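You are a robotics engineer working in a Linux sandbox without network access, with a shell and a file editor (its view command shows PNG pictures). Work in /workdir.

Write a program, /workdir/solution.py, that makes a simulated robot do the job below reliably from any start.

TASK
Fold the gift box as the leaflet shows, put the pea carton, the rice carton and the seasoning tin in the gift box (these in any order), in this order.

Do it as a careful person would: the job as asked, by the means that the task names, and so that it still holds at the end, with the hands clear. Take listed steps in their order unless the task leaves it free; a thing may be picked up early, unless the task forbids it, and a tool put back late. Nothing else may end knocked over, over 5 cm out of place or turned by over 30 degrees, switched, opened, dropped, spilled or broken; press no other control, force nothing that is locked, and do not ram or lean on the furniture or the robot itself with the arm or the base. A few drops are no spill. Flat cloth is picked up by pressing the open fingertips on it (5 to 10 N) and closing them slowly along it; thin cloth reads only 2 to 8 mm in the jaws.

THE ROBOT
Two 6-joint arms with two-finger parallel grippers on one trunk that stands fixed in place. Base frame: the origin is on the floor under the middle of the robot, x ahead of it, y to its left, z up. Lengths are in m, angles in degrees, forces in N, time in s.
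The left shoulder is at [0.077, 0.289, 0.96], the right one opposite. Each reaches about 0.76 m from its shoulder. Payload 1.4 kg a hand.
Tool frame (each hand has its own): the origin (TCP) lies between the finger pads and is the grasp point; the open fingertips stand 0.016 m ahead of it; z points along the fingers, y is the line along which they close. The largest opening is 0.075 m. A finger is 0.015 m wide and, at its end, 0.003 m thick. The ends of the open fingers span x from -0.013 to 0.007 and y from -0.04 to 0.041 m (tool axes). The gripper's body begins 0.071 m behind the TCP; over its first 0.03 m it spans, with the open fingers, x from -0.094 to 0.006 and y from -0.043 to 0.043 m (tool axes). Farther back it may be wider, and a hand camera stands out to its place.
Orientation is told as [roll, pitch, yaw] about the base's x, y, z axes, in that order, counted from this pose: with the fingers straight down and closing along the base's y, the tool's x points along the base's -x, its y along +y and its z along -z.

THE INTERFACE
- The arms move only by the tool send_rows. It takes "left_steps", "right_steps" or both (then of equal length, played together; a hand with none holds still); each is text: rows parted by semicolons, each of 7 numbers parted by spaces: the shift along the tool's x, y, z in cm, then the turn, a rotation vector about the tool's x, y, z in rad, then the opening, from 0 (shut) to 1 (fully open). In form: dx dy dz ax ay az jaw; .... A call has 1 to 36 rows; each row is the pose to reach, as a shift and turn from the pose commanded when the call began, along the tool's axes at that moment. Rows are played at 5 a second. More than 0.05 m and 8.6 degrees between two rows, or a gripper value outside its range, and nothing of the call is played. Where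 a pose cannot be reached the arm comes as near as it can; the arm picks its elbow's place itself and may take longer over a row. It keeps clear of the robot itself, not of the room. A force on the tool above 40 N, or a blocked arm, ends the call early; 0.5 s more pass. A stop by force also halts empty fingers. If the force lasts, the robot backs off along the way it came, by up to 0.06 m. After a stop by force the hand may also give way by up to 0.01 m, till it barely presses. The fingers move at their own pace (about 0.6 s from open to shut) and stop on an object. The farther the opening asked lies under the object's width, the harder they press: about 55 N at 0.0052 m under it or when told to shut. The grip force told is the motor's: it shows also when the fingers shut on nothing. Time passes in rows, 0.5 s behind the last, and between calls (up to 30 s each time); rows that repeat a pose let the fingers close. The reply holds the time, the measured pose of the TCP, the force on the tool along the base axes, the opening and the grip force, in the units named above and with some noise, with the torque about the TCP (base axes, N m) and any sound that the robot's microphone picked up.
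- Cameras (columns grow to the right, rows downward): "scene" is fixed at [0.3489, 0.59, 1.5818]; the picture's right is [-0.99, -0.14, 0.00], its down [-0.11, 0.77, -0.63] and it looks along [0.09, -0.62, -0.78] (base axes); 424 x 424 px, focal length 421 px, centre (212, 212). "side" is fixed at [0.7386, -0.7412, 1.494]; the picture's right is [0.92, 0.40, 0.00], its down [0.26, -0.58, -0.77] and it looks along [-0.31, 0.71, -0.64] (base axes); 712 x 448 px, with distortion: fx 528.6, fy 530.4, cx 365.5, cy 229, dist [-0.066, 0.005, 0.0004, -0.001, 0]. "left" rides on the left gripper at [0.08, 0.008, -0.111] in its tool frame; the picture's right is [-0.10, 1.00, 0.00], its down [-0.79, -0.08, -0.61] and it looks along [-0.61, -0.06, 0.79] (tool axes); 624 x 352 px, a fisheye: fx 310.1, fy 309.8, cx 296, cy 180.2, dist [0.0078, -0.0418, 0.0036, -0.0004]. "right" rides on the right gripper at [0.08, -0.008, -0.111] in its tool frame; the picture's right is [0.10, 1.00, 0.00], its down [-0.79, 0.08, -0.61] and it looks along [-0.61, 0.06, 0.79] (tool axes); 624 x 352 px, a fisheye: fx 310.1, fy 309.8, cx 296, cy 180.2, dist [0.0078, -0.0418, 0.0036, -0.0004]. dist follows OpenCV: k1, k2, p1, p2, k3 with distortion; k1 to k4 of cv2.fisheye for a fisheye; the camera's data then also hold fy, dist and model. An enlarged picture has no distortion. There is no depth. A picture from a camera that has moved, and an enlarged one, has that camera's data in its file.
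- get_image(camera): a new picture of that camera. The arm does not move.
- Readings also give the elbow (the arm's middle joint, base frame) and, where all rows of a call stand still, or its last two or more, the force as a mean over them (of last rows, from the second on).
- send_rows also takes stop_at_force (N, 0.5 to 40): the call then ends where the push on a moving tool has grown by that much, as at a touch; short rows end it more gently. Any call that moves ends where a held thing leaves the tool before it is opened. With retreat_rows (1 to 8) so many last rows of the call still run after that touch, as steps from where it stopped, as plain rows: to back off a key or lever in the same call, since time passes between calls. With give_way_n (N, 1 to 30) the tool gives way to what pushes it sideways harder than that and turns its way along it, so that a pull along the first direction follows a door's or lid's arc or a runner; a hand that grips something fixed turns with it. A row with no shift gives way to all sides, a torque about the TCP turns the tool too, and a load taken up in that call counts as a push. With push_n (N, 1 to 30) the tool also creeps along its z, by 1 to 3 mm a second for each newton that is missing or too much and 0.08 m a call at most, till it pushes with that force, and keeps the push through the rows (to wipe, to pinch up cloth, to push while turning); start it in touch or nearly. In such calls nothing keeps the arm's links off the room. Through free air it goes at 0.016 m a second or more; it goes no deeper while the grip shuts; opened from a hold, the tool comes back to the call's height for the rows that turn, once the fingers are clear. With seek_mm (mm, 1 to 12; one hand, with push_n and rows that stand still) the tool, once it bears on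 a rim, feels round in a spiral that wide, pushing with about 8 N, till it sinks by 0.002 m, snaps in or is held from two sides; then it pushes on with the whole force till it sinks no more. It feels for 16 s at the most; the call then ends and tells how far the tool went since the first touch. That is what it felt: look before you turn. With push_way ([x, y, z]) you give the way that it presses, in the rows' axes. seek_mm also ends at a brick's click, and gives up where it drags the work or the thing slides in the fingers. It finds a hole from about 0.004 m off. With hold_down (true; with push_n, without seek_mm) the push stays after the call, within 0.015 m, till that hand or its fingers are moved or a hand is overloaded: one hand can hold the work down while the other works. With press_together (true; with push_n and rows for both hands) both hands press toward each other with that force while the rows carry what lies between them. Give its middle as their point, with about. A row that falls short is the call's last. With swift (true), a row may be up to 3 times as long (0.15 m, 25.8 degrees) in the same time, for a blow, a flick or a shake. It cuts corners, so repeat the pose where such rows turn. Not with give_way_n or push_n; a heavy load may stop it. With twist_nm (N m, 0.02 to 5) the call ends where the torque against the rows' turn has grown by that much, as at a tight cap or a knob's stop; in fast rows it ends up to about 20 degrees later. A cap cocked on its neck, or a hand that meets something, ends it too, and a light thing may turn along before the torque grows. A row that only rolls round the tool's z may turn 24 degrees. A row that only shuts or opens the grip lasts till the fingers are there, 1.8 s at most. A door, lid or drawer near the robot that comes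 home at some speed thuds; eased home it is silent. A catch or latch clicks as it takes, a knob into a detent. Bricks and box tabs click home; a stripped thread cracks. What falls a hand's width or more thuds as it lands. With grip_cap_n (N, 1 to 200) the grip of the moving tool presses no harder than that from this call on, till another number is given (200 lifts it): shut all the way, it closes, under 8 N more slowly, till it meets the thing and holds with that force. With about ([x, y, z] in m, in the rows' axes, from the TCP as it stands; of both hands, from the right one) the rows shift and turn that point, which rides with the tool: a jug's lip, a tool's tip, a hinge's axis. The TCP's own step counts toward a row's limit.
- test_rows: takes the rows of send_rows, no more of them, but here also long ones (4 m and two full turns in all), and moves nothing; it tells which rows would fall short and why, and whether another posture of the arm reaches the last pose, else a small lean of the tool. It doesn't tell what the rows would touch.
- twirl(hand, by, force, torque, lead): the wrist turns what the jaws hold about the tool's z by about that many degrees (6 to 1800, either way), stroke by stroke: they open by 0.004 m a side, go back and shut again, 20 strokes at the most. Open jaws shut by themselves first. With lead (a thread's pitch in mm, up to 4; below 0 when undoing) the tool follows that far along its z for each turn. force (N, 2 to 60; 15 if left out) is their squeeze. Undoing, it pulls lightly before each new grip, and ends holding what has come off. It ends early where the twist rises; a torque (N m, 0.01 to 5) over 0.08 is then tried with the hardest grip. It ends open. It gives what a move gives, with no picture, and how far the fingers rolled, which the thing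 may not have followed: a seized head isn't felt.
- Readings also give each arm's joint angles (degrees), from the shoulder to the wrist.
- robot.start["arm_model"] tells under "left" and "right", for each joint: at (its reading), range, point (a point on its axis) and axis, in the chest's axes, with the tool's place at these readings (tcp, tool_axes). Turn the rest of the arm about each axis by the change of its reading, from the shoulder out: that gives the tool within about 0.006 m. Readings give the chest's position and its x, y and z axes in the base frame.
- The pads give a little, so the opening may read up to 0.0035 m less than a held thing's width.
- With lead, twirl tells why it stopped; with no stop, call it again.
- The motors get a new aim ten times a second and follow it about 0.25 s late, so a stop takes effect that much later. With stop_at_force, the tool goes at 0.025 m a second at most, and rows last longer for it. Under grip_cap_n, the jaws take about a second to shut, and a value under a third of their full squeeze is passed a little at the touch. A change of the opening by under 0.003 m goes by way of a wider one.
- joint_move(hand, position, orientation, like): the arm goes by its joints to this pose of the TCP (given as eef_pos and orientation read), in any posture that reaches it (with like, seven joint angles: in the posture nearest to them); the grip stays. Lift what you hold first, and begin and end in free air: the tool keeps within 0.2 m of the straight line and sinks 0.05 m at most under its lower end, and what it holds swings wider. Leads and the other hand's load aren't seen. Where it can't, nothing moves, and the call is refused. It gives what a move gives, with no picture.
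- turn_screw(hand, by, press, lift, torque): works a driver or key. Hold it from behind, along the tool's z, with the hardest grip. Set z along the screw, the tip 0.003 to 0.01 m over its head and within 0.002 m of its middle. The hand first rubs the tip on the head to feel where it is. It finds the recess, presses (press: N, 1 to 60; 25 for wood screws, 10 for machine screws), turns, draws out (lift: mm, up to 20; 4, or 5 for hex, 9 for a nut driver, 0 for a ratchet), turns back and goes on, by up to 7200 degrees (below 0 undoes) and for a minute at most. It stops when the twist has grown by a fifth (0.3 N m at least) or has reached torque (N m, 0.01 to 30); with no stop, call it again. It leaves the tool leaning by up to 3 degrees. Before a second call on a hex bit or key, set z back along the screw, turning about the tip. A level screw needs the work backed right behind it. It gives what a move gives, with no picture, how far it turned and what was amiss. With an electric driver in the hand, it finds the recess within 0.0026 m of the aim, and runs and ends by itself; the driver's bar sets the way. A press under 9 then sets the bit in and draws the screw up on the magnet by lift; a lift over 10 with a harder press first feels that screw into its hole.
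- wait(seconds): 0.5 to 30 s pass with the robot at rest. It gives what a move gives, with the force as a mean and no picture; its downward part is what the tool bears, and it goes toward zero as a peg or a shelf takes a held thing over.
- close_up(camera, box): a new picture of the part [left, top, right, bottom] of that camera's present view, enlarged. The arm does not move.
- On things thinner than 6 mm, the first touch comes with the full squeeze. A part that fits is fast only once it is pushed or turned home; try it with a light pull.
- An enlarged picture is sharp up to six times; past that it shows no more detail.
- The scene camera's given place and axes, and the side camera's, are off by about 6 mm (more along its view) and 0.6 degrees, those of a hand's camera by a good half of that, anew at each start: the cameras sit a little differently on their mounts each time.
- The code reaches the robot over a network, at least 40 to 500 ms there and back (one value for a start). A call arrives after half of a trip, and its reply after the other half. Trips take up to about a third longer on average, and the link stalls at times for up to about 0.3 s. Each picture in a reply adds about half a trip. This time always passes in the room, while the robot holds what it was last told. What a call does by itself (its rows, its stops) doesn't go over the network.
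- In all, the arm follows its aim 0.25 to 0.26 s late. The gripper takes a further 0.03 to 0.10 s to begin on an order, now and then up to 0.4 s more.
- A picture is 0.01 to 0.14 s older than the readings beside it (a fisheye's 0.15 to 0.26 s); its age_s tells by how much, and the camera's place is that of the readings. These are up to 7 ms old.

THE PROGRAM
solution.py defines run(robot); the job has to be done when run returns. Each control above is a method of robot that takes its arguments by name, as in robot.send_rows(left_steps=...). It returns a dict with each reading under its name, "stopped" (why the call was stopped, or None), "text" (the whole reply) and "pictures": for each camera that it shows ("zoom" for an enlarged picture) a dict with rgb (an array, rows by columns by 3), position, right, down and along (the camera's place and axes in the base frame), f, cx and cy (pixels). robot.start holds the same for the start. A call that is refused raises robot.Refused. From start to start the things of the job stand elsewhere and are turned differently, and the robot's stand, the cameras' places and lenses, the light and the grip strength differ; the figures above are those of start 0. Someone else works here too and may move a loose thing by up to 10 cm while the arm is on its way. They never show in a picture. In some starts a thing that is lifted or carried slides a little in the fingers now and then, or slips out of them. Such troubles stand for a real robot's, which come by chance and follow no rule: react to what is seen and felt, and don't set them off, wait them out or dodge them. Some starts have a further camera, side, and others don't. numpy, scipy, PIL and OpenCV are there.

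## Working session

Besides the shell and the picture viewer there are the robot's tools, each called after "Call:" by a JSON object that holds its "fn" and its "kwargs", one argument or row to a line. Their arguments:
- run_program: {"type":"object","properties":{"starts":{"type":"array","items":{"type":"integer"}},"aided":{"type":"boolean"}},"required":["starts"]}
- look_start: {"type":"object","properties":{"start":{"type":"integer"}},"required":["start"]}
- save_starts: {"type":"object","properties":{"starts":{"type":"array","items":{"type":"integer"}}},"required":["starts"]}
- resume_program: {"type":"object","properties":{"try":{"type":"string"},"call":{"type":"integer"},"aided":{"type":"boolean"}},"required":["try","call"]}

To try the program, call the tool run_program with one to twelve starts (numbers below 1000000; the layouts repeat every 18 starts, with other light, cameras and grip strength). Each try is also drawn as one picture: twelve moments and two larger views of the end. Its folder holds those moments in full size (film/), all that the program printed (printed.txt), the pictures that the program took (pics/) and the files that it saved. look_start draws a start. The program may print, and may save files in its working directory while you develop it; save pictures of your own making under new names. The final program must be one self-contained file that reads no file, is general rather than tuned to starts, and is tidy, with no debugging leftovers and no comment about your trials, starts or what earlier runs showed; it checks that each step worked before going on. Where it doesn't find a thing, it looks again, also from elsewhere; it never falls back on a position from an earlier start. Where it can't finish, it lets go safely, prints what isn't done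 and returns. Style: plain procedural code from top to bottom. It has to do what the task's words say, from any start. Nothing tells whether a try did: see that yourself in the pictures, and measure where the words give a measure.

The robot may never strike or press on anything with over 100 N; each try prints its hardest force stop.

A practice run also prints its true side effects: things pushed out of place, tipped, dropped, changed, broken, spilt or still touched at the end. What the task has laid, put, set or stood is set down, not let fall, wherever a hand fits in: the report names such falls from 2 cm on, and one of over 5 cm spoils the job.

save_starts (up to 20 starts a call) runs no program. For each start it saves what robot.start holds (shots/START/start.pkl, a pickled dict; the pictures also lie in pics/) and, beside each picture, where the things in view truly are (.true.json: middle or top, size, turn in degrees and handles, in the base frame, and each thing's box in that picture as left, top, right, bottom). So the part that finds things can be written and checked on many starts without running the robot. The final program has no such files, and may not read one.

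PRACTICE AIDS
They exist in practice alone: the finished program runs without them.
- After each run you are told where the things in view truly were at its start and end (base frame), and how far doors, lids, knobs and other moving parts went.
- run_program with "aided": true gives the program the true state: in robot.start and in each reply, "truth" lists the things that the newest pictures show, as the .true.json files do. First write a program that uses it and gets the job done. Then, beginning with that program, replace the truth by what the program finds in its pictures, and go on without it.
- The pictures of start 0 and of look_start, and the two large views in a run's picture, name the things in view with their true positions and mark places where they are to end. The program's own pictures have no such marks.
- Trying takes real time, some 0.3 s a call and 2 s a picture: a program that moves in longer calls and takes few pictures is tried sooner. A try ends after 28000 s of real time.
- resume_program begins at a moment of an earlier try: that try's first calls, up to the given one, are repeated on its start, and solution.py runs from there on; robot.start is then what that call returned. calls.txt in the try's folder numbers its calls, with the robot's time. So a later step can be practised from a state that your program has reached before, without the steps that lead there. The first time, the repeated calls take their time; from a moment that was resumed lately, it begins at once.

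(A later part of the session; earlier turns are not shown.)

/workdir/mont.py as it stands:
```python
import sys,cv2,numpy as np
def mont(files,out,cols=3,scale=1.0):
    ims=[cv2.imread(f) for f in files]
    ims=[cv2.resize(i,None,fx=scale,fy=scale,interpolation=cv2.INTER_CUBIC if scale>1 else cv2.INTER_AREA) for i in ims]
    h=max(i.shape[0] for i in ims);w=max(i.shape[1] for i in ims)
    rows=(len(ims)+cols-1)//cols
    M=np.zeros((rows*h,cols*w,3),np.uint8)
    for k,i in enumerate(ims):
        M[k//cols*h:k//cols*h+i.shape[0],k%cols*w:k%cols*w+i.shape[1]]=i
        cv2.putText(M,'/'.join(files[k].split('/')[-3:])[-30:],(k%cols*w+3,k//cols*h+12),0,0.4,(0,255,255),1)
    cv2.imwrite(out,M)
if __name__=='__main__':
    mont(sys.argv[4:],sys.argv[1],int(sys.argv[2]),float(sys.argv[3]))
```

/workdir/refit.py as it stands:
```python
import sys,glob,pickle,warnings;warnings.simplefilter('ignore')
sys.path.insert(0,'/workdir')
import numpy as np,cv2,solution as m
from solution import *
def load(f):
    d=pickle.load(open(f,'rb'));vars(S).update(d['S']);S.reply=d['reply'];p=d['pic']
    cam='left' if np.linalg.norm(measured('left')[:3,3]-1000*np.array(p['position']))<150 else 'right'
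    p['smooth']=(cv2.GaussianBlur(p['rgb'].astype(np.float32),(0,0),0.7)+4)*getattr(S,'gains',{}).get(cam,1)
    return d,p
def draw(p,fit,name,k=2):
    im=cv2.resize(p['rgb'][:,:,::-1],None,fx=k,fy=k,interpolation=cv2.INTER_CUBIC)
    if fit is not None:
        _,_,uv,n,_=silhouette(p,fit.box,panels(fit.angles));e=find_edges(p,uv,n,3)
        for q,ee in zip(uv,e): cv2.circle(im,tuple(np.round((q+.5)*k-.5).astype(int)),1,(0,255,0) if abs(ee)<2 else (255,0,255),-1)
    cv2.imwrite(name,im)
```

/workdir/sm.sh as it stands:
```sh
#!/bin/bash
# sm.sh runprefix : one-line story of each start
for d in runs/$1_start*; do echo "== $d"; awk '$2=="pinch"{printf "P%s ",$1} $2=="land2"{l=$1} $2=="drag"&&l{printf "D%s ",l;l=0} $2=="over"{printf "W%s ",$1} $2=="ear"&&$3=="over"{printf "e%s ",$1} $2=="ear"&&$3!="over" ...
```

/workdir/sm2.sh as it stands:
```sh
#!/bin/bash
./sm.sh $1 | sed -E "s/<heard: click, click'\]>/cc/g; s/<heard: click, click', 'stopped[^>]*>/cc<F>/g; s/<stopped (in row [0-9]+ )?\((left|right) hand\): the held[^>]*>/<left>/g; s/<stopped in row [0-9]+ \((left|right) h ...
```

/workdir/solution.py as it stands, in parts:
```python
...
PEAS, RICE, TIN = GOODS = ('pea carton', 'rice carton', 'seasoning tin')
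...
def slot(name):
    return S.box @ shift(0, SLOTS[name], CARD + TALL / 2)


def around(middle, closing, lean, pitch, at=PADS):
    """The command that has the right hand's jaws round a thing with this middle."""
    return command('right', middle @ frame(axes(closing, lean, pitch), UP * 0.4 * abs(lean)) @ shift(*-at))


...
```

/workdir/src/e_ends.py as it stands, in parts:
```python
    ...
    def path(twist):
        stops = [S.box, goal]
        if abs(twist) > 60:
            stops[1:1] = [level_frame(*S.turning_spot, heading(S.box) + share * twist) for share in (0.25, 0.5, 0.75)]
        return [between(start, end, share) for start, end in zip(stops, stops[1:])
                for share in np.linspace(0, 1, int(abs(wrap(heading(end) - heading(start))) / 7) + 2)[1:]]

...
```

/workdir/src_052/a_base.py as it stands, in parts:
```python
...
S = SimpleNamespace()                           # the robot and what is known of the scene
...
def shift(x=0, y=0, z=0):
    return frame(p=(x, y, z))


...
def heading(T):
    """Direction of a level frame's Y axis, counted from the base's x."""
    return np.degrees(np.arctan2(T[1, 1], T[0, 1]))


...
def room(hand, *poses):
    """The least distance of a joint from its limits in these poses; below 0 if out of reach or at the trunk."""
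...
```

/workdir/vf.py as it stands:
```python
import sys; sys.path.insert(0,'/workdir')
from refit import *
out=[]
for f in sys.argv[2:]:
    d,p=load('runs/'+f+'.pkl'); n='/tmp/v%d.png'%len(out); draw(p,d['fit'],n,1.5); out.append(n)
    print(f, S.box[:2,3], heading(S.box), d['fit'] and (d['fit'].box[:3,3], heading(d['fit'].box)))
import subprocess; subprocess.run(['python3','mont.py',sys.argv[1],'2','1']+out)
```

Call:
{"fn": "run_program", "kwargs": {
  "starts": [41,42,43,44,45,46,47,48],
  "aided": true
}}

```text
start 41: the program ran to its end; ended at 794 s after 464 calls; force stops 1, the hardest at 40 N; side effects: none; picture: runs/059_start41/film.png
truly, at the start (base frame, m): gift box middle [0.507, 0.171, 0.741], turned -94.0 degrees; pea carton middle [0.514, -0.19, 0.772], turned 3.0 degrees; gift box inside top [0.511, 0.171, 0.743], turned -94.0 degrees; rice carton middle [0.519, -0.274, 0.772], turned 3.0 degrees; seasoning tin middle [0.401, -0.239, 0.772], turned -87.0 degrees; gift box front wall middle [0.412, 0.178, 0.741], turned to 0.0 degrees (shut 90.0, open 0.0); gift box right front ear middle [0.404, 0.037, 0.741], turned to 0.0 degrees (shut 90.0, open 0.0); gift box right outer wall middle [0.498, 0.032, 0.741], turned to 0.0 degrees (shut 90.0, open 0.0); gift box right wall top middle [0.496, 0.002, 0.741], turned to 0.0 degrees (shut 90.0, open 0.0); gift box right inner wall middle [0.494, -0.028, 0.741], turned to 0.0 degrees (shut 90.0, open 0.0); gift box left front ear middle [0.422, 0.318, 0.741], turned to 0.0 degrees (shut 90.0, open 0.0); gift box left outer wall middle [0.516, 0.311, 0.741], turned to 0.0 degrees (shut 90.0, open 0.0); gift box right back ear middle [0.592, 0.025, 0.741], turned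 to 0.0 degrees (shut 90.0, open 0.0); gift box back wall middle [0.603, 0.165, 0.741], turned to 0.0 degrees (shut 90.0, open 0.0); gift box left wall top middle [0.518, 0.341, 0.741], turned to 0.0 degrees (shut 90.0, open 0.0); gift box left inner wall middle [0.52, 0.37, 0.741], turned to 0.0 degrees (shut 90.0, open 0.0)
truly, at the end (base frame, m): gift box middle [0.41, 0.075, 0.741], turned 145.0 degrees; pea carton middle [0.458, 0.033, 0.765], turned 55.0 degrees; gift box inside top [0.407, 0.072, 0.743], turned 145.0 degrees; rice carton middle [0.362, 0.103, 0.765], turned 55.0 degrees; seasoning tin middle [0.418, 0.076, 0.765], turned -23.0 degrees; maple board middle [0.469, -0.235, 0.745], turned -87.0 degrees; gift box right front ear middle [0.343, 0.171, 0.768], turned to 89.6 degrees (shut 90.0, open 0.0); gift box right wall top middle [0.32, 0.138, 0.795], turned to 89.9 degrees (shut 90.0, open 0.0); gift box right outer wall middle [0.317, 0.14, 0.768], turned to 89.4 degrees (shut 90.0, open 0.0); gift box right inner wall middle [0.323, 0.136, 0.768], turned to 89.3 degrees (shut 90.0, open 0.0); gift box front wall middle [0.45, 0.132, 0.768], turned to 86.8 degrees (shut 90.0, open 0.0); gift box left back ear middle [0.477, -0.02, 0.768], turned to 89.6 degrees (shut 90.0, open 0.0); gift box back wall middle [0.37, 0.018, 0.768], turned to 88.5 degrees (shut 90.0, open 0.0); gift box right back ear middle [0.297, 0.106, 0.768], turned to 89.6 degrees (shut 90.0, open 0.0); gift box left wall top middle [0.5, 0.011, 0.795], turned to 88.9 degrees (shut 90.0, open 0.0); gift box left outer wall middle [0.503, 0.009, 0.768], turned to 89.4 degrees (shut 90.0, open 0.0)
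truly, parts that move: gift box front wall turns from 90 (shut) to 0 (open) degrees: 0 at the start, -0.1 to 138.8 on the way, 86.8 at the end; gift box right front ear turns from 90 (shut) to 0 (open) degrees: 0 at the start, -5.9 to 154.3 on the way, 89.6 at the end; gift box right outer wall turns from 90 (shut) to 0 (open) degrees: 0 at the start, -2 to 90.5 on the way, 89.4 at the end; gift box right wall top turns from 90 (shut) to 0 (open) degrees: 0 at the start, 0 to 99.4 on the way, 89.9 at the end; gift box right inner wall turns from 90 (shut) to 0 (open) degrees: 0 at the start, 0 to 111.9 on the way, 89.3 at the end; gift box left front ear turns from 90 (shut) to 0 (open) degrees: 0 at the start, -5.9 to 148.1 on the way, 89.6 at the end; gift box left outer wall turns from 90 (shut) to 0 (open) degrees: 0 at the start, 0 to 90.6 on the way, 89.4 at the end; gift box right back ear turns from 90 (shut) to 0 (open) degrees: 0 at the start, -60.2 to 143.9 on the way, 89.6 at the end

start 42: the program ran to its end; ended at 633 s after 431 calls; force stops 0; side effects: none; picture: runs/059_start42/film.png
truly, at the start (base frame, m): gift box middle [0.413, 0.098, 0.741], turned 82.0 degrees; pea carton middle [0.437, -0.361, 0.772], turned -174.0 degrees; gift box inside top [0.409, 0.098, 0.743], turned 82.0 degrees; rice carton middle [0.428, -0.278, 0.772], turned -174.0 degrees; seasoning tin middle [0.548, -0.307, 0.772], turned 96.0 degrees; gift box left back ear middle [0.3, -0.028, 0.741], turned to 0.0 degrees (shut 90.0, open 0.0); gift box back wall middle [0.318, 0.111, 0.741], turned to 0.0 degrees (shut 90.0, open 0.0); gift box left outer wall middle [0.393, -0.041, 0.741], turned to 0.0 degrees (shut 90.0, open 0.0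); gift box left wall top middle [0.389, -0.07, 0.741], turned to 0.0 degrees (shut 90.0, open 0.0); gift box left inner wall middle [0.385, -0.099, 0.741], turned to 0.0 degrees (shut 90.0, open 0.0); gift box left front ear middle [0.486, -0.055, 0.741], turned to 0.0 degrees (shut 90.0, open 0.0); gift box right back ear middle [0.339, 0.25, 0.741], turned to 0.0 degrees (shut 90.0, open 0.0); gift box front wall middle [0.507, 0.084, 0.741], turned to 0.0 degrees (shut 90.0, open 0.0); gift box right outer wall middle [0.432, 0.236, 0.741], turned to 0.0 degrees (shut 90.0, open 0.0); gift box right wall top middle [0.436, 0.266, 0.741], turned to 0.0 degrees (shut 90.0, open 0.0); gift box right inner wall middle [0.441, 0.295, 0.741], turned to 0.0 degrees (shut 90.0, open 0.0)
truly, at the end (base frame, m): gift box middle [0.348, 0.077, 0.741], turned -37.0 degrees; pea carton middle [0.399, 0.044, 0.765], turned -127.0 degrees; gift box inside top [0.351, 0.08, 0.743], turned -37.0 degrees; rice carton middle [0.307, 0.115, 0.765], turned -126.0 degrees; seasoning tin middle [0.359, 0.071, 0.765], turned 152.0 degrees; maple board middle [0.48, -0.314, 0.745], turned 96.0 degrees; gift box left back ear middle [0.284, 0.174, 0.766], turned to 89.6 degrees (shut 90.0, open 0.0); gift box left wall top middle [0.261, 0.144, 0.795], turned to 87.2 degrees (shut 90.0, open 0.0); gift box left outer wall middle [0.258, 0.146, 0.768], turned to 89.5 degrees (shut 90.0, open 0.0); gift box left inner wall middle [0.264, 0.142, 0.769], turned to 92.1 degrees (shut 90.0, open 0.0); gift box right front ear middle [0.413, -0.02, 0.767], turned to 89.6 degrees (shut 90.0, open 0.0); gift box back wall middle [0.39, 0.132, 0.768], turned to 90.6 degrees (shut 90.0, open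 0.0); gift box right wall top middle [0.436, 0.01, 0.795], turned to 88.7 degrees (shut 90.0, open 0.0); gift box front wall middle [0.306, 0.022, 0.768], turned to 90.3 degrees (shut 90.0, open 0.0); gift box left front ear middle [0.238, 0.114, 0.767], turned to 89.6 degrees (shut 90.0, open 0.0); gift box right outer wall middle [0.439, 0.008, 0.768], turned to 89.5 degrees (shut 90.0, open 0.0)
truly, parts that move: gift box left back ear turns from 90 (shut) to 0 (open) degrees: 0 at the start, -4.9 to 153.6 on the way, 89.6 at the end; gift box back wall turns from 90 (shut) to 0 (open) degrees: 0 at the start, 0 to 138.1 on the way, 90.6 at the end; gift box left outer wall turns from 90 (shut) to 0 (open) degrees: 0 at the start, 0 to 90.6 on the way, 89.5 at the end; gift box left wall top turns from 90 (shut) to 0 (open) degrees: 0 at the start, 0 to 99.4 on the way, 87.2 at the end; gift box left inner wall turns from 90 (shut) to 0 (open) degrees: 0 at the start, 0 to 111.6 on the way, 92.1 at the end; gift box left front ear turns from 90 (shut) to 0 (open) degrees: 0 at the start, -58.1 to 154.4 on the way, 89.6 at the end; gift box right back ear turns from 90 (shut) to 0 (open) degrees: 0 at the start, -4.9 to 160.2 on the way, 89.6 at the end; gift box front wall turns from 90 (shut) to 0 (open) degrees: 0 at the start, -0.1 to 156.4 on the way, 90.3 at the end

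start 43: the program ran to its end; ended at 774 s after 538 calls; force stops 1, the hardest at 40 N; side effects: none; picture: runs/059_start43/film.png
truly, at the start (base frame, m): gift box middle [0.446, 0.097, 0.741], turned 69.0 degrees; pea carton middle [0.464, -0.302, 0.772], turned -176.0 degrees; gift box inside top [0.442, 0.098, 0.743], turned 69.0 degrees; rice carton middle [0.458, -0.219, 0.772], turned -176.0 degrees; seasoning tin middle [0.577, -0.252, 0.772], turned 94.0 degrees; gift box back wall middle [0.357, 0.132, 0.741], turned to 0.0 degrees (shut 90.0, open 0.0); gift box left back ear middle [0.307, 0.0, 0.741], turned to 0.0 degrees (shut 90.0, open 0.0); gift box left outer wall middle [0.395, -0.034, 0.741], turned to 0.0 degrees (shut 90.0, open 0.0); gift box left wall top middle [0.384, -0.061, 0.741], turned to 0.0 degrees (shut 90.0, open 0.0); gift box left inner wall middle [0.374, -0.089, 0.741], turned to 0.0 degrees (shut 90.0, open 0.0); gift box right back ear middle [0.409, 0.262, 0.741], turned to 0.0 degrees (shut 90.0, open 0.0); gift box front wall middle [0.535, 0.062, 0.741], turned to 0.0 degrees (shut 90.0, open 0.0); gift box left front ear middle [0.483, -0.069, 0.741], turned to 0.0 degrees (shut 90.0, open 0.0); gift box right outer wall middle [0.497, 0.227, 0.741], turned to 0.0 degrees (shut 90.0, open 0.0); gift box right wall top middle [0.508, 0.255, 0.741], turned to 0.0 degrees (shut 90.0, open 0.0); gift box right inner wall middle [0.519, 0.282, 0.741], turned to 0.0 degrees (shut 90.0, open 0.0)
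truly, at the end (base frame, m): gift box middle [0.402, 0.071, 0.741], turned -35.0 degrees; pea carton middle [0.45, 0.035, 0.765], turned -124.0 degrees; gift box inside top [0.404, 0.074, 0.743], turned -35.0 degrees; rice carton middle [0.354, 0.104, 0.765], turned -125.0 degrees; seasoning tin middle [0.577, -0.252, 0.772], turned 94.0 degrees; maple board middle [0.509, -0.257, 0.745], turned 94.0 degrees; gift box left back ear middle [0.334, 0.167, 0.769], turned to 89.6 degrees (shut 90.0, open 0.0); gift box left wall top middle [0.311, 0.134, 0.795], turned to 87.9 degrees (shut 90.0, open 0.0); gift box left outer wall middle [0.308, 0.136, 0.768], turned to 89.4 degrees (shut 90.0, open 0.0); gift box left inner wall middle [0.314, 0.132, 0.769], turned to 91.3 degrees (shut 90.0, open 0.0); gift box right front ear middle [0.471, -0.023, 0.767], turned to 89.6 degrees (shut 90.0, open 0.0); gift box front wall middle [0.363, 0.014, 0.768], turned to 89.9 degrees (shut 90.0, open 0.0); gift box back wall middle [0.442, 0.129, 0.768], turned to 86.0 degrees (shut 90.0, open 0.0); gift box right wall top middle [0.493, 0.008, 0.795], turned to 90.1 degrees (shut 90.0, open 0.0); gift box right outer wall middle [0.495, 0.007, 0.768], turned to 89.4 degrees (shut 90.0, open 0.0); gift box right inner wall middle [0.489, 0.011, 0.768], turned to 89.1 degrees (shut 90.0, open 0.0)
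truly, parts that move: gift box back wall turns from 90 (shut) to 0 (open) degrees: 0 at the start, 0 to 137.6 on the way, 86 at the end; gift box left back ear turns from 90 (shut) to 0 (open) degrees: 0 at the start, -4.1 to 148.5 on the way, 89.6 at the end; gift box left outer wall turns from 90 (shut) to 0 (open) degrees: 0 at the start, -1.9 to 90.5 on the way, 89.4 at the end; gift box left wall top turns from 90 (shut) to 0 (open) degrees: 0 at the start, 0 to 99.2 on the way, 87.9 at the end; gift box left inner wall turns from 90 (shut) to 0 (open) degrees: 0 at the start, 0 to 110.7 on the way, 91.3 at the end; gift box right back ear turns from 90 (shut) to 0 (open) degrees: 0 at the start, -4.1 to 149.8 on the way, 89.6 at the end; gift box front wall turns from 90 (shut) to 0 (open) degrees: 0 at the start, 0 to 157 on the way, 89.9 at the end; gift box left front ear turns from 90 (shut) to 0 (open) degrees: 0 at the start, -60.2 to 148 on the way, 89.6 at the end
Stopped: not everything could be put in the box. Not done: the seasoning tin.

start 44: the program ran to its end; ended at 728 s after 447 calls; force stops 0; side effects: none; picture: runs/059_start44/film.png
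truly, at the start (base frame, m): gift box middle [0.4, 0.224, 0.741], turned 118.0 degrees; pea carton middle [0.611, -0.22, 0.772], turned -55.0 degrees; gift box inside top [0.396, 0.222, 0.743], turned 118.0 degrees; rice carton middle [0.542, -0.268, 0.772], turned -55.0 degrees; seasoning tin middle [0.511, -0.149, 0.772], turned -145.0 degrees; gift box back wall middle [0.315, 0.18, 0.741], turned to 0.0 degrees (shut 90.0, open 0.0); gift box left back ear middle [0.382, 0.056, 0.741], turned to 0.0 degrees (shut 90.0, open 0.0); gift box left outer wall middle [0.465, 0.1, 0.741], turned to 0.0 degrees (shut 90.0, open 0.0); gift box left wall top middle [0.479, 0.074, 0.741], turned to 0.0 degrees (shut 90.0, open 0.0); gift box left inner wall middle [0.493, 0.048, 0.741], turned to 0.0 degrees (shut 90.0, open 0.0); gift box right back ear middle [0.251, 0.305, 0.741], turned to 0.0 degrees (shut 90.0, open 0.0); gift box front wall middle [0.484, 0.269, 0.741], turned to 0.0 degrees (shut 90.0, open 0.0); gift box left front ear middle [0.549, 0.144, 0.741], turned to 0.0 degrees (shut 90.0, open 0.0); gift box right outer wall middle [0.334, 0.348, 0.741], turned to 0.0 degrees (shut 90.0, open 0.0); gift box right wall top middle [0.32, 0.374, 0.741], turned to 0.0 degrees (shut 90.0, open 0.0); gift box right inner wall middle [0.307, 0.4, 0.741], turned to 0.0 degrees (shut 90.0, open 0.0)
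truly, at the end (base frame, m): gift box middle [0.346, 0.075, 0.741], turned 144.0 degrees; pea carton middle [0.395, 0.041, 0.765], turned 55.0 degrees; gift box inside top [0.343, 0.072, 0.743], turned 144.0 degrees; rice carton middle [0.302, 0.12, 0.765], turned 54.0 degrees; seasoning tin middle [0.346, 0.074, 0.765], turned 88.0 degrees; gift box right front ear middle [0.279, 0.171, 0.767], turned to 89.6 degrees (shut 90.0, open 0.0); maple board middle [0.55, -0.205, 0.745], turned -145.0 degrees; gift box right wall top middle [0.256, 0.14, 0.795], turned to 88.5 degrees (shut 90.0, open 0.0); gift box right outer wall middle [0.254, 0.142, 0.768], turned to 89.5 degrees (shut 90.0, open 0.0); gift box left back ear middle [0.413, -0.02, 0.766], turned to 89.6 degrees (shut 90.0, open 0.0); gift box right inner wall middle [0.259, 0.138, 0.769], turned to 90.8 degrees (shut 90.0, open 0.0); gift box front wall middle [0.386, 0.131, 0.768], turned to 90.1 degrees (shut 90.0, open 0.0); gift box left wall top middle [0.435, 0.011, 0.795], turned to 88.3 degrees (shut 90.0, open 0.0); gift box back wall middle [0.306, 0.02, 0.768], turned to 91.4 degrees (shut 90.0, open 0.0); gift box left outer wall middle [0.438, 0.009, 0.768], turned to 89.5 degrees (shut 90.0, open 0.0); gift box left inner wall middle [0.432, 0.013, 0.769], turned to 91.0 degrees (shut 90.0, open 0.0)
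truly, parts that move: gift box back wall turns from 90 (shut) to 0 (open) degrees: 0 at the start, 0 to 151.7 on the way, 91.4 at the end; gift box left back ear turns from 90 (shut) to 0 (open) degrees: 0 at the start, -49.7 to 154.1 on the way, 89.6 at the end; gift box left outer wall turns from 90 (shut) to 0 (open) degrees: 0 at the start, 0 to 90.5 on the way, 89.5 at the end; gift box left wall top turns from 90 (shut) to 0 (open) degrees: 0 at the start, 0 to 99.5 on the way, 88.3 at the end; gift box left inner wall turns from 90 (shut) to 0 (open) degrees: 0 at the start, 0 to 108.8 on the way, 91 at the end; gift box right back ear turns from 90 (shut) to 0 (open) degrees: 0 at the start, -41.9 to 147.6 on the way, 89.6 at the end; gift box front wall turns from 90 (shut) to 0 (open) degrees: 0 at the start, 0 to 138.6 on the way, 90.1 at the end; gift box left front ear turns from 90 (shut) to 0 (open) degrees: 0 at the start, -5.7 to 148.2 on the way, 89.6 at the end

start 45: the program ran to its end; ended at 284 s after 242 calls; force stops 0; side effects: none; picture: runs/059_start45/film.png
truly, at the start (base frame, m): gift box middle [0.386, 0.311, 0.741], turned 68.0 degrees; pea carton middle [0.518, -0.198, 0.772], turned 111.0 degrees; gift box inside top [0.382, 0.313, 0.743], turned 68.0 degrees; rice carton middle [0.596, -0.167, 0.772], turned 111.0 degrees; seasoning tin middle [0.599, -0.291, 0.772], turned 21.0 degrees; gift box left inner wall middle [0.31, 0.127, 0.741], turned to 0.0 degrees (shut 90.0, open 0.0); gift box left wall top middle [0.321, 0.154, 0.741], turned to 0.0 degrees (shut 90.0, open 0.0); gift box left outer wall middle [0.333, 0.182, 0.741], turned to 0.0 degrees (shut 90.0, open 0.0); gift box left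 back ear middle [0.245, 0.217, 0.741], turned to 0.0 degrees (shut 90.0, open 0.0); gift box left front ear middle [0.42, 0.145, 0.741], turned to 0.0 degrees (shut 90.0, open 0.0); gift box back wall middle [0.298, 0.348, 0.741], turned to 0.0 degrees (shut 90.0, open 0.0); gift box front wall middle [0.474, 0.275, 0.741], turned to 0.0 degrees (shut 90.0, open 0.0); leaflet middle [0.692, 0.163, 0.873], turned -89.0 degrees; gift box right outer wall middle [0.44, 0.441, 0.741], turned to 0.0 degrees (shut 90.0, open 0.0); gift box right back ear middle [0.353, 0.477, 0.741], turned to 0.0 degrees (shut 90.0, open 0.0); gift box right front ear middle [0.527, 0.405, 0.741], turned to 0.0 degrees (shut 90.0, open 0.0)
truly, at the end (base frame, m): gift box middle [0.301, 0.303, 0.742], turned 9.0 degrees; pea carton middle [0.518, -0.198, 0.772], turned 111.0 degrees; gift box inside top [0.3, 0.307, 0.743], turned 9.0 degrees; rice carton middle [0.596, -0.167, 0.772], turned 111.0 degrees; seasoning tin middle [0.599, -0.291, 0.772], turned 21.0 degrees; gift box back wall middle [0.289, 0.375, 0.768], turned to 81.0 degrees (shut 90.0, open 0.0); gift box right back ear middle [0.428, 0.398, 0.766], turned to -1.1 degrees (shut 90.0, open 0.0); gift box right outer wall middle [0.439, 0.326, 0.742], turned to 0.1 degrees (shut 90.0, open 0.0); gift box front wall middle [0.312, 0.235, 0.768], turned to 89.0 degrees (shut 90.0, open 0.0); gift box right wall top middle [0.468, 0.331, 0.742], turned to 0.0 degrees (shut 90.0, open 0.0); gift box left back ear middle [0.15, 0.353, 0.766], turned to -1.1 degrees (shut 90.0, open 0.0); gift box right inner wall middle [0.497, 0.335, 0.742], turned to -0.0 degrees (shut 90.0, open 0.0); gift box right front ear middle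 [0.45, 0.243, 0.767], turned to -26.5 degrees (shut 90.0, open 0.0); gift box left outer wall middle [0.163, 0.28, 0.741], turned to -0.0 degrees (shut 90.0, open 0.0); gift box left wall top middle [0.133, 0.275, 0.741], turned to -0.1 degrees (shut 90.0, open 0.0); gift box left front ear middle [0.179, 0.199, 0.767], turned to -26.5 degrees (shut 90.0, open 0.0)
truly, parts that move: gift box left inner wall turns from 90 (shut) to 0 (open) degrees: 0 at the start, 0 to 0 on the way, -0 at the end; gift box left wall top turns from 90 (shut) to 0 (open) degrees: 0 at the start, -0.1 to 0 on the way, -0.1 at the end; gift box left outer wall turns from 90 (shut) to 0 (open) degrees: 0 at the start, -0.1 to 0.3 on the way, -0 at the end; gift box left back ear turns from 90 (shut) to 0 (open) degrees: 0 at the start, -6.4 to 0.1 on the way, -1.1 at the end; gift box left front ear turns from 90 (shut) to 0 (open) degrees: 0 at the start, -52.1 to 0.6 on the way, -26.5 at the end; gift box back wall turns from 90 (shut) to 0 (open) degrees: 0 at the start, 0 to 139.1 on the way, 81 at the end; gift box front wall turns from 90 (shut) to 0 (open) degrees: 0 at the start, -0.1 to 154.5 on the way, 89 at the end; gift box right outer wall turns from 90 (shut) to 0 (open) degrees: 0 at the start, 0 to 0.5 on the way, 0.1 at the end
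Stopped: the box cannot be made out. Not done: the folding of the box, the pea carton, the rice carton, the seasoning tin.

start 46: the program ran to its end; ended at 809 s after 430 calls; force stops 0; side effects: none; picture: runs/059_start46/film.png
truly, at the start (base frame, m): gift box middle [0.432, 0.185, 0.741], turned -105.0 degrees; pea carton middle [0.536, -0.172, 0.772], turned -31.0 degrees; gift box inside top [0.436, 0.184, 0.743], turned -105.0 degrees; rice carton middle [0.492, -0.244, 0.772], turned -31.0 degrees; seasoning tin middle [0.415, -0.148, 0.772], turned -121.0 degrees; gift box right front ear middle [0.304, 0.074, 0.741], turned to 0.0 degrees (shut 90.0, open 0.0); gift box front wall middle [0.34, 0.21, 0.741], turned to 0.0 degrees (shut 90.0, open 0.0); gift box right outer wall middle [0.396, 0.05, 0.741], turned to 0.0 degrees (shut 90.0, open 0.0); gift box right wall top middle [0.388, 0.021, 0.741], turned to 0.0 degrees (shut 90.0, open 0.0); gift box right inner wall middle [0.38, -0.007, 0.741], turned to 0.0 degrees (shut 90.0, open 0.0); gift box right back ear middle [0.487, 0.025, 0.741], turned to 0.0 degrees (shut 90.0, open 0.0); gift box back wall middle [0.524, 0.16, 0.741], turned to 0.0 degrees (shut 90.0, open 0.0); gift box left front ear middle [0.377, 0.346, 0.741], turned to 0.0 degrees (shut 90.0, open 0.0); gift box left outer wall middle [0.468, 0.321, 0.741], turned to 0.0 degrees (shut 90.0, open 0.0); gift box left wall top middle [0.476, 0.349, 0.741], turned to 0.0 degrees (shut 90.0, open 0.0); gift box left back ear middle [0.56, 0.297, 0.741], turned to 0.0 degrees (shut 90.0, open 0.0)
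truly, at the end (base frame, m): gift box middle [0.412, 0.086, 0.741], turned 149.0 degrees; pea carton middle [0.463, 0.045, 0.765], turned 59.0 degrees; gift box inside top [0.41, 0.082, 0.743], turned 149.0 degrees; rice carton middle [0.363, 0.111, 0.765], turned 58.0 degrees; seasoning tin middle [0.427, 0.09, 0.765], turned 98.0 degrees; maple board middle [0.473, -0.183, 0.745], turned -121.0 degrees; gift box right front ear middle [0.337, 0.175, 0.768], turned to 89.6 degrees (shut 90.0, open 0.0); gift box right wall top middle [0.317, 0.142, 0.795], turned to 87.1 degrees (shut 90.0, open 0.0); gift box right outer wall middle [0.314, 0.143, 0.768], turned to 89.5 degrees (shut 90.0, open 0.0); gift box right inner wall middle [0.32, 0.14, 0.769], turned to 92.2 degrees (shut 90.0, open 0.0); gift box front wall middle [0.447, 0.146, 0.768], turned to 88.6 degrees (shut 90.0, open 0.0); gift box right back ear middle [0.298, 0.109, 0.767], turned to 89.6 degrees (shut 90.0, open 0.0); gift box back wall middle [0.377, 0.026, 0.768], turned to 90.2 degrees (shut 90.0, open 0.0); gift box left back ear middle [0.487, -0.003, 0.767], turned to 89.6 degrees (shut 90.0, open 0.0); gift box left wall top middle [0.507, 0.03, 0.795], turned to 86.1 degrees (shut 90.0, open 0.0); gift box left inner wall middle [0.504, 0.031, 0.769], turned to 93.1 degrees (shut 90.0, open 0.0)
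truly, parts that move: gift box right front ear turns from 90 (shut) to 0 (open) degrees: 0 at the start, -10.8 to 146.4 on the way, 89.6 at the end; gift box front wall turns from 90 (shut) to 0 (open) degrees: 0 at the start, 0 to 141.5 on the way, 88.6 at the end; gift box right outer wall turns from 90 (shut) to 0 (open) degrees: 0 at the start, -1.9 to 90.6 on the way, 89.5 at the end; gift box right wall top turns from 90 (shut) to 0 (open) degrees: 0 at the start, 0 to 99.9 on the way, 87.1 at the end; gift box right inner wall turns from 90 (shut) to 0 (open) degrees: 0 at the start, 0 to 106.8 on the way, 92.2 at the end; gift box right back ear turns from 90 (shut) to 0 (open) degrees: 0 at the start, -48.8 to 143.6 on the way, 89.6 at the end; gift box back wall turns from 90 (shut) to 0 (open) degrees: 0 at the start, 0 to 153.6 on the way, 90.2 at the end; gift box left front ear turns from 90 (shut) to 0 (open) degrees: 0 at the start, -10.8 to 149.1 on the way, 89.6 at the end

start 47: the program ran to its end; ended at 672 s after 468 calls; force stops 2, the hardest at 40 N; side effects: none; picture: runs/059_start47/film.png
truly, at the start (base frame, m): gift box middle [0.455, 0.202, 0.741], turned -99.0 degrees; pea carton middle [0.445, -0.312, 0.772], turned 178.0 degrees; gift box inside top [0.459, 0.201, 0.743], turned -99.0 degrees; rice carton middle [0.448, -0.228, 0.772], turned 178.0 degrees; seasoning tin middle [0.562, -0.274, 0.772], turned 88.0 degrees; gift box right front ear middle [0.34, 0.077, 0.741], turned to 0.0 degrees (shut 90.0, open 0.0); gift box front wall middle [0.36, 0.216, 0.741], turned to 0.0 degrees (shut 90.0, open 0.0); maple board middle [0.494, -0.272, 0.745], turned 88.0 degrees; gift box right outer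 wall middle [0.433, 0.063, 0.741], turned to 0.0 degrees (shut 90.0, open 0.0); gift box right wall top middle [0.429, 0.034, 0.741], turned to 0.0 degrees (shut 90.0, open 0.0); gift box right inner wall middle [0.424, 0.005, 0.741], turned to 0.0 degrees (shut 90.0, open 0.0); gift box right back ear middle [0.527, 0.048, 0.741], turned to 0.0 degrees (shut 90.0, open 0.0); gift box left front ear middle [0.383, 0.355, 0.741], turned to 0.0 degrees (shut 90.0, open 0.0); gift box back wall middle [0.549, 0.187, 0.741], turned to 0.0 degrees (shut 90.0, open 0.0); gift box left outer wall middle [0.476, 0.34, 0.741], turned to 0.0 degrees (shut 90.0, open 0.0); gift box left wall top middle [0.48, 0.37, 0.741], turned to 0.0 degrees (shut 90.0, open 0.0)
truly, at the end (base frame, m): gift box middle [0.347, 0.079, 0.741], turned 145.0 degrees; pea carton middle [0.395, 0.044, 0.765], turned -125.0 degrees; gift box inside top [0.345, 0.076, 0.743], turned 145.0 degrees; rice carton middle [0.306, 0.111, 0.765], turned -125.0 degrees; seasoning tin middle [0.35, 0.077, 0.765], turned 128.0 degrees; maple board middle [0.494, -0.272, 0.745], turned 88.0 degrees; gift box right front ear middle [0.279, 0.174, 0.766], turned to 89.6 degrees (shut 90.0, open 0.0); gift box right wall top middle [0.257, 0.143, 0.795], turned to 89.7 degrees (shut 90.0, open 0.0); gift box right outer wall middle [0.254, 0.145, 0.768], turned to 89.5 degrees (shut 90.0, open 0.0); gift box left back ear middle [0.414, -0.016, 0.768], turned to 89.6 degrees (shut 90.0, open 0.0); gift box right inner wall middle [0.26, 0.14, 0.768], turned to 89.5 degrees (shut 90.0, open 0.0); gift box front wall middle [0.386, 0.135, 0.768], turned to 90.7 degrees (shut 90.0, open 0.0); gift box left wall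 top middle [0.437, 0.016, 0.795], turned to 89.0 degrees (shut 90.0, open 0.0); gift box back wall middle [0.306, 0.022, 0.768], turned to 87.4 degrees (shut 90.0, open 0.0); gift box left outer wall middle [0.44, 0.014, 0.768], turned to 89.5 degrees (shut 90.0, open 0.0); gift box right back ear middle [0.234, 0.11, 0.768], turned to 89.6 degrees (shut 90.0, open 0.0)
truly, parts that move: gift box right front ear turns from 90 (shut) to 0 (open) degrees: 0 at the start, -4 to 154.7 on the way, 89.6 at the end; gift box front wall turns from 90 (shut) to 0 (open) degrees: 0 at the start, 0 to 137.7 on the way, 90.7 at the end; gift box right outer wall turns from 90 (shut) to 0 (open) degrees: 0 at the start, -1.9 to 90.6 on the way, 89.5 at the end; gift box right wall top turns from 90 (shut) to 0 (open) degrees: 0 at the start, -0.1 to 99.3 on the way, 89.7 at the end; gift box right inner wall turns from 90 (shut) to 0 (open) degrees: 0 at the start, 0 to 110.5 on the way, 89.5 at the end; gift box right back ear turns from 90 (shut) to 0 (open) degrees: 0 at the start, -68.4 to 148.6 on the way, 89.6 at the end; gift box left front ear turns from 90 (shut) to 0 (open) degrees: 0 at the start, -4 to 149.1 on the way, 89.6 at the end; gift box back wall turns from 90 (shut) to 0 (open) degrees: 0 at the start, 0 to 159.6 on the way, 87.4 at the end

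start 48: the program ran to its end; ended at 836 s after 500 calls; force stops 0; side effects: none; picture: runs/059_start48/film.png
truly, at the start (base frame, m): gift box middle [0.493, 0.263, 0.741], turned -70.0 degrees; pea carton middle [0.513, -0.199, 0.772], turned -61.0 degrees; gift box inside top [0.497, 0.265, 0.743], turned -70.0 degrees; rice carton middle [0.44, -0.24, 0.772], turned -61.0 degrees; seasoning tin middle [0.42, -0.118, 0.772], turned -151.0 degrees; gift box front wall middle [0.403, 0.231, 0.741], turned to 0.0 degrees (shut 90.0, open 0.0); gift box right front ear middle [0.451, 0.099, 0.741], turned to 0.0 degrees (shut 90.0, open 0.0); gift box right outer wall middle [0.54, 0.131, 0.741], turned to 0.0 degrees (shut 90.0, open 0.0); gift box left front ear middle [0.357, 0.364, 0.741], turned to 0.0 degrees (shut 90.0, open 0.0); gift box right wall top middle [0.55, 0.103, 0.741], turned to 0.0 degrees (shut 90.0, open 0.0); gift box right inner wall middle [0.56, 0.076, 0.741], turned to 0.0 degrees (shut 90.0, open 0.0); gift box left outer wall middle [0.446, 0.395, 0.741], turned to 0.0 degrees (shut 90.0, open 0.0); gift box left wall top middle [0.436, 0.423, 0.741], turned to 0.0 degrees (shut 90.0, open 0.0); maple board middle [0.453, -0.178, 0.745], turned -151.0 degrees; gift box back wall middle [0.583, 0.295, 0.741], turned to 0.0 degrees (shut 90.0, open 0.0); gift box right back ear middle [0.629, 0.163, 0.741], turned to 0.0 degrees (shut 90.0, open 0.0)
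truly, at the end (base frame, m): gift box middle [0.387, 0.116, 0.741], turned -35.0 degrees; pea carton middle [0.436, 0.083, 0.765], turned 55.0 degrees; gift box inside top [0.389, 0.119, 0.743], turned -35.0 degrees; rice carton middle [0.34, 0.154, 0.765], turned 55.0 degrees; seasoning tin middle [0.39, 0.107, 0.765], turned 91.0 degrees; maple board middle [0.453, -0.178, 0.745], turned -151.0 degrees; gift box left back ear middle [0.319, 0.21, 0.766], turned to 89.6 degrees (shut 90.0, open 0.0); gift box left wall top middle [0.297, 0.179, 0.795], turned to 86.2 degrees (shut 90.0, open 0.0); gift box left outer wall middle [0.294, 0.181, 0.768], turned to 89.5 degrees (shut 90.0, open 0.0); gift box left inner wall middle [0.3, 0.177, 0.769], turned to 93.0 degrees (shut 90.0, open 0.0); gift box back wall middle [0.427, 0.172, 0.768], turned to 90.8 degrees (shut 90.0, open 0.0); gift box left front ear middle [0.275, 0.147, 0.767], turned to 89.6 degrees (shut 90.0, open 0.0); gift box right front ear middle [0.455, 0.02, 0.767], turned to 89.6 degrees (shut 90.0, open 0.0); gift box front wall middle [0.347, 0.059, 0.768], turned to 88.7 degrees (shut 90.0, open 0.0); gift box right wall top middle [0.477, 0.052, 0.795], turned to 82.8 degrees (shut 90.0, open 0.0); gift box right outer wall middle [0.48, 0.05, 0.768], turned to 89.5 degrees (shut 90.0, open 0.0)
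truly, parts that move: gift box front wall turns from 90 (shut) to 0 (open) degrees: 0 at the start, -0.1 to 148.4 on the way, 88.7 at the end; gift box right front ear turns from 90 (shut) to 0 (open) degrees: 0 at the start, -27.8 to 138.4 on the way, 89.6 at the end; gift box right outer wall turns from 90 (shut) to 0 (open) degrees: 0 at the start, -0.1 to 90.9 on the way, 89.5 at the end; gift box left front ear turns from 90 (shut) to 0 (open) degrees: 0 at the start, -27.8 to 148.9 on the way, 89.6 at the end; gift box right wall top turns from 90 (shut) to 0 (open) degrees: 0 at the start, 0 to 88.1 on the way, 82.8 at the end; gift box right inner wall turns from 90 (shut) to 0 (open) degrees: 0 at the start, 0 to 110.8 on the way, 96.3 at the end; gift box left outer wall turns from 90 (shut) to 0 (open) degrees: 0 at the start, -1.9 to 90.5 on the way, 89.5 at the end; gift box left wall top turns from 90 (shut) to 0 (open) degrees: 0 at the start, -0.1 to 99.6 on the way, 86.2 at the end
```

```bash
cd /workdir
./sm2.sh 059; echo; awk '$1>=150' runs/059_start45/log.txt | cut -c1-140 | head -14; echo; grep -E "TROUBLE|plan|good|refus|lean" runs/059_start43/log.txt | grep -v "| [lr] tip.*lean.*box" | awk '$1>620' | cut -c1-120 | head -8;  grep -E "TROUBLE" runs/059_start43/log.txt | cut -c1-80 | head -3
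```

```text
41D D P L W C P W C ge ge C ge ge U <left> Q p <F> <left> p cc p T C U <left> Q Q cc p T C G down-7.2 G down-7.3 G L down-5.5 OK 
42L D D P W P W C ge ge C ge ge U Q cc p T C U Q Q cc p T C G down-6.0 G down-0.6 G L down-0.8 OK 
43D D P W P W C ge ge C ge ge U <left> <left> <left> <left> Q p cc p T C U <left> Q p <F> cc p T C G down-5.3 G down-6.3   [ 632 TROUBLE pack: the seasoning tin is out of reach ]   [ 644 TROUBLE pack: the seasoning tin is out of reach ] packed {'rice carton', 'pea carton'}   [ 668 TROUBLE pack: the seasoning tin is out of reach ]   [ 680 TROUBLE pack: the seasoning tin is out of reach ] packed {'rice carton', 'pea carton'}   [ 704 TROUBLE pack: the seasoning tin is out of reach ]   [ 715 TROUBLE pack: the seasoning tin is out of reach ] packed {'rice carton', 'pea carton'}   [ 738 TROUBLE pack
44D D P W P L W C ge ge C ge ge U <left> <left> <left> <left> Q cc p T C U Q cc p T C G down1.0 G <left>   [ 653 TROUBLE pack: the rice carton slipped out of the fingers ] G down-4.6 G down3.9 OK 
45D D P W P W   [ 192 TROUBLE raise_wall: the box cannot be made out ]   [ 220 TROUBLE raise_wall: the box cannot be made out ]   [ 248 TROUBLE raise_wall: the box cannot be made out ]   [ 275 TROUBLE raise_wall: the box cannot be made out ]   [ 280 GAVE UP the box cannot be made out] 
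46D D P W P W C ge ge C ge ge U Q cc p T C U Q cc p T C G down-3.6 G down1.3 G R R R R R R R L down10.2 L OK 
47D D <F> P L W C <F> P P W C ge ge C ge ge U Q cc p T C U Q Q cc p T C G down-9.6 G down-3.5 G down-1.5 OK 
48D D D D D P W C P W C ge ge C ge ge U <left> Q Q cc p T C U <left> Q cc p T C G down-5.7 G down-2.6 G L down1.0 OK 


 150 gripped | l tip [-93.8  16.   30. ] lean -46.2 F [-2.  0.  1.] o2.0 g56 | box [308, 286, 745] h9 t2 e+-?-26 e++=-26 w-=38 w+=89
 155 over | l tip [-32.9  17.9  25.1] lean 47.7 F [ 2. -1. 12.] o2.0 g56 | box [302, 301, 741] h10 t0 e--=-3 e-+=-3 e+-=-26 e++=-26 w-=138 w
 162 held | l tip [-32.7  17.8  24.8] lean 47.6 F [ 1. -1. 11.] o2.0 g56 | box [302, 301, 741] h10 t0 e--=-6 e-+=-6 e+-=-26 e++=-26 w-=139 w
 171 fit19 91/0.079 d[-4.5 -2.2 -2.9  0.6 -0.6  0.6] sd[4.2 2.7 3.8] w- 102~2(81) w+ 90~1(89)
 174 fit20 100/0.087 d[ 9.  10.  -4.5  1.1 -1.4 -2.8] sd[3.7 2.8 3.1] w- 101~2(81) w+ 91~1(89)
 177 fit21 95/0.079 d[-0.7 -2.7 -3.7  0.8 -0.2  0.7] sd[4.2 2.8 3.2] w- 101~2(81) w+ 90~1(89)
 180 fit22 100/0.100 d[ 8.6  9.5 -5.1  1.2 -1.6 -2.6] sd[3.4 2.7 3.1] w- 101~2(81) w+ 91~1(89)
 183 fit23 87/0.071 d[-4.7 -1.7 -1.4  0.6 -0.4  0.7] sd[5.1 3.6 4.1] w- 97~2(81) w+ 90~1(89)
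 186 fit24 87/0.070 d[12.4 16.1 -2.1  1.3 -1.2 -3. ] sd[4.7 3.8 3.8] w- 96~2(81) w+ 90~1(89)
 189 fit25 117/0.074 d[-4.3 -2.8 -3.9  0.7 -0.8  0.8] sd[4.1 2.7 2.9] w- 100~1(81) w+ 90~1(89)
 192 fit26 115/0.079 d[ 7.6 10.  -3.5  1.2 -1.4 -2.9] sd[3.8 2.9 2.6] w- 100~1(81) w+ 91~1(89)
 192 TROUBLE raise_wall: the box cannot be made out | l tip [  0.6  17.  142.6] lean -0.4 F [0. 0. 1.] o74.9 g0 | r tip [600.3 -65.9 203.7] 
 200 fit27 87/0.079 d[-1.5 -1.9 -2.4  0.6 -0.1  0.7] sd[4.9 2.8 3.9] w- 102~2(81) w+ 90~1(89)
 202 fit28 98/0.098 d[ 8.7 10.3 -4.   1.1 -1.4 -2.7] sd[3.6 2.9 3. ] w- 102~2(81) w+ 90~1(89)

 657 good58 rice match 0.96 at [360.8 103.1 770.2] yaw 56 err [ 6.8 -0.9  5.2] 0
 657 good59 seas match 0.25 at [475.4  -0.7 759.4] yaw 0 err [-101.6  251.3  -12.6] 86
 657 good60 pea  match 0.93 at [461.3  33.6 772. ] yaw 56 err [11.3 -1.4  7. ] -0
 661 good62 seas match 0.60 at [488.5  29.5 773.5] yaw 0 err [-88.5 281.5   1.5] 86
 666 good64 seas match 0.39 at [477.7  -0.8 762.2] yaw 12 err [-99.3 251.2  -9.8] -82
 693 good68 rice match 0.95 at [361. 104. 769.] yaw 54 err [7. 0. 4.] -1
 693 good69 seas match 0.30 at [476.6   5.9 766.6] yaw 6 err [-100.4  257.9   -5.4] -88
 693 good70 pea  match 0.93 at [466.5  37.2 764.2] yaw 56 err [16.5  2.2 -0.8] 0
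 632 TROUBLE pack: the seasoning tin is out of reach | l tip [262.7 267.  202.1]
 644 TROUBLE pack: the seasoning tin is out of reach | l tip [264.  265.3 201.9]
 668 TROUBLE pack: the seasoning tin is out of reach | l tip [265.7 265.6 202.2]
```

```bash
cd /workdir && python3 vf.py v.png 059_start45/fit019 059_start45/fit025 > /dev/null; cat > /tmp/t.py <<'EOF'
import sys,time,glob; sys.path.insert(0,'/workdir')
from refit import *
f=sorted(glob.glob('runs/059_start43/fit*.pkl'))[-1]; d,p=load(f); print(S.box[:2,3],heading(S.box),S.goods[TIN][:3,3])
def sp(m,c,pitch,lean=0):
    T=around(m,c,lean,pitch); return room('right',T,T@shift(z=-75),shift(z=90)@T)
for pitch in (30,20,10,0,-10,-20,-30,-40):
    print(pitch,'take',' '.join('%3.0f'%sp(S.goods[TIN],c,pitch) for c in range(0,360,45)),' set',' '.join('%3.0f'%sp(slot(TIN),c,pitch) for c in (0,15,30,45,135,150,165,180,195,210,225,315,330,345)))
EOF
python3 /tmp/t.py
```

```text
[405.6  63.8] 146.29570728775946 [669.  -56.1 764.2]
30 take -99 -99 -99 -99 -99 -99 -99 -50  set -99 -99 -99 -99 -99 -99 -99  11  15  -3 -21   3  21 -99
20 take -99 -99 -99 -99 -99 -99 -99 -99  set -99 -99 -99 -99 -99 -99 -99  11  13  -4 -21   2  19   2
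10 take -99 -99 -99 -99 -99 -99 -99 -99  set -99 -99 -99 -99 -99 -99 -99   8  10  -6 -23   0  15   3
0 take -99 -99 -99 -99 -99 -99 -99 -99  set -99 -99 -99 -99 -99 -99 -99   4   7  -9 -25  -2   7   1
-10 take -99 -99 -99 -99 -99 -99 -99 -99  set   1   4   7   9   6   3  -0  -4 -99 -99 -99 -99 -99  -3
-20 take -99 -99 -99 -99 -99 -99 -99 -99  set   6  17  25  31  22  13   1 -99 -99 -99 -99 -99 -99 -99
-30 take -99 -99 -99 -99 -99 -99 -99 -99  set   9  26  38  47  34  20   0 -99 -99 -99 -99 -99 -99 -99
-40 take -99 -99 -99 -99 -99 -99 -99 -99  set  10  33  42  45  45  26 -99 -99 -99 -99 -99 -99 -99 -99
```

View /workdir/v.png

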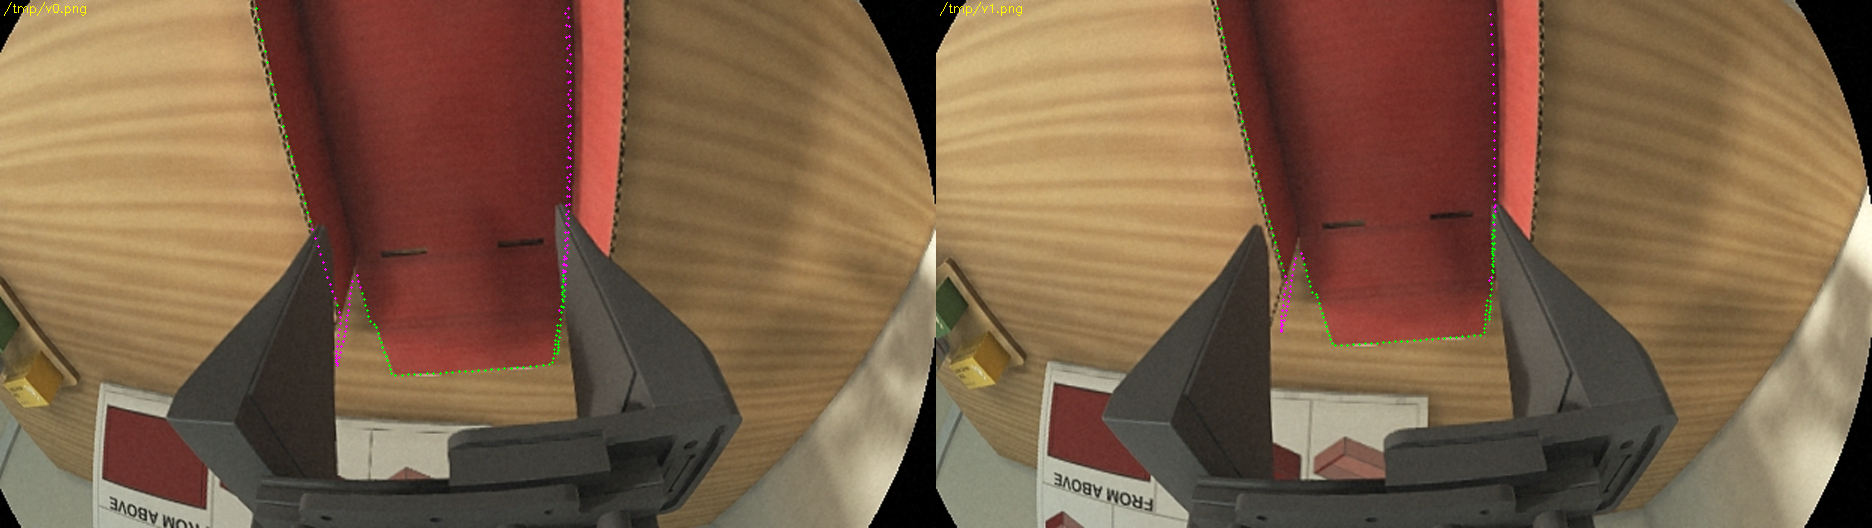

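```bash
cd /workdir && grep -E "good[0-9]+ seas" runs/059_start43/log.txt | head -4 | cut -c1-110; n=$(grep -E "good[0-9]+ seas" runs/059_start43/log.txt | grep " 669\|\[669" | head -1 | sed -E 's/.*good([0-9]+) .*/\1/'); cp runs/059_start43/g$(printf %03d $n).png v.png; cat ev.py | head -40
```

```text
   8 good3 seas match 0.00
  12 good5 seas match 0.83 at [650.8 -63.5 767.6] yaw -6 err [ 73.8 188.5  -4.4] 80
 559 good44 seas match 0.84 at [669.  -56.1 764.2] yaw -12 err [ 92.  195.9  -7.8] 74
 657 good59 seas match 0.25 at [475.4  -0.7 759.4] yaw 0 err [-101.6  251.3  -12.6] 86
import sys; sys.path.insert(0,'/workdir')
from refit import *
out=[]
for f in sys.argv[2:]:
    d,p=load('runs/'+f+'.pkl'); n='/tmp/v%d.png'%len(out); fit=d['fit']
    H,W=p['rgb'].shape[:2]; uv=np.dstack(np.meshgrid(np.arange(W),np.arange(H))).astype(np.float32)
    e=card_evidence(p,uv); im=p['rgb'][:,:,::-1].copy()//2; im[e==1]+=np.uint8([0,0,120]); im[e==-1]+=np.uint8([0,100,0])
    view = inv(p['pose']) @ fit.box; parts=panels(fit.angles)
    x, y = np.meshgrid(np.arange(-140, 141, 4), np.arange(-240, 241, 4)); ground = np.dstack([x, y, 0 * x]); uv=pixels(p, apply(view, ground))
    shown = card_evidence(p, uv); covered = hits_card(parts, inv(view)[:3, 3], ground.reshape(-1, 3)).reshape(x.shape)
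    bad=solid(shown == np.where(covered, -1, 1))>0
    for q in uv[bad]: cv2.circle(im,tuple(q.astype(int)),1,(255,255,255),-1)
    for q in np.vstack([uv[0],uv[-1],uv[:,0],uv[:,-1]]): cv2.circle(im,tuple(q.astype(int)),1,(255,0,0),-1)
    cv2.imwrite(n,im); out.append(n); print(f,bad.sum(),fit.misfit)
import subprocess; subprocess.run(['python3','mont.py',sys.argv[1],'2','1']+out)
```

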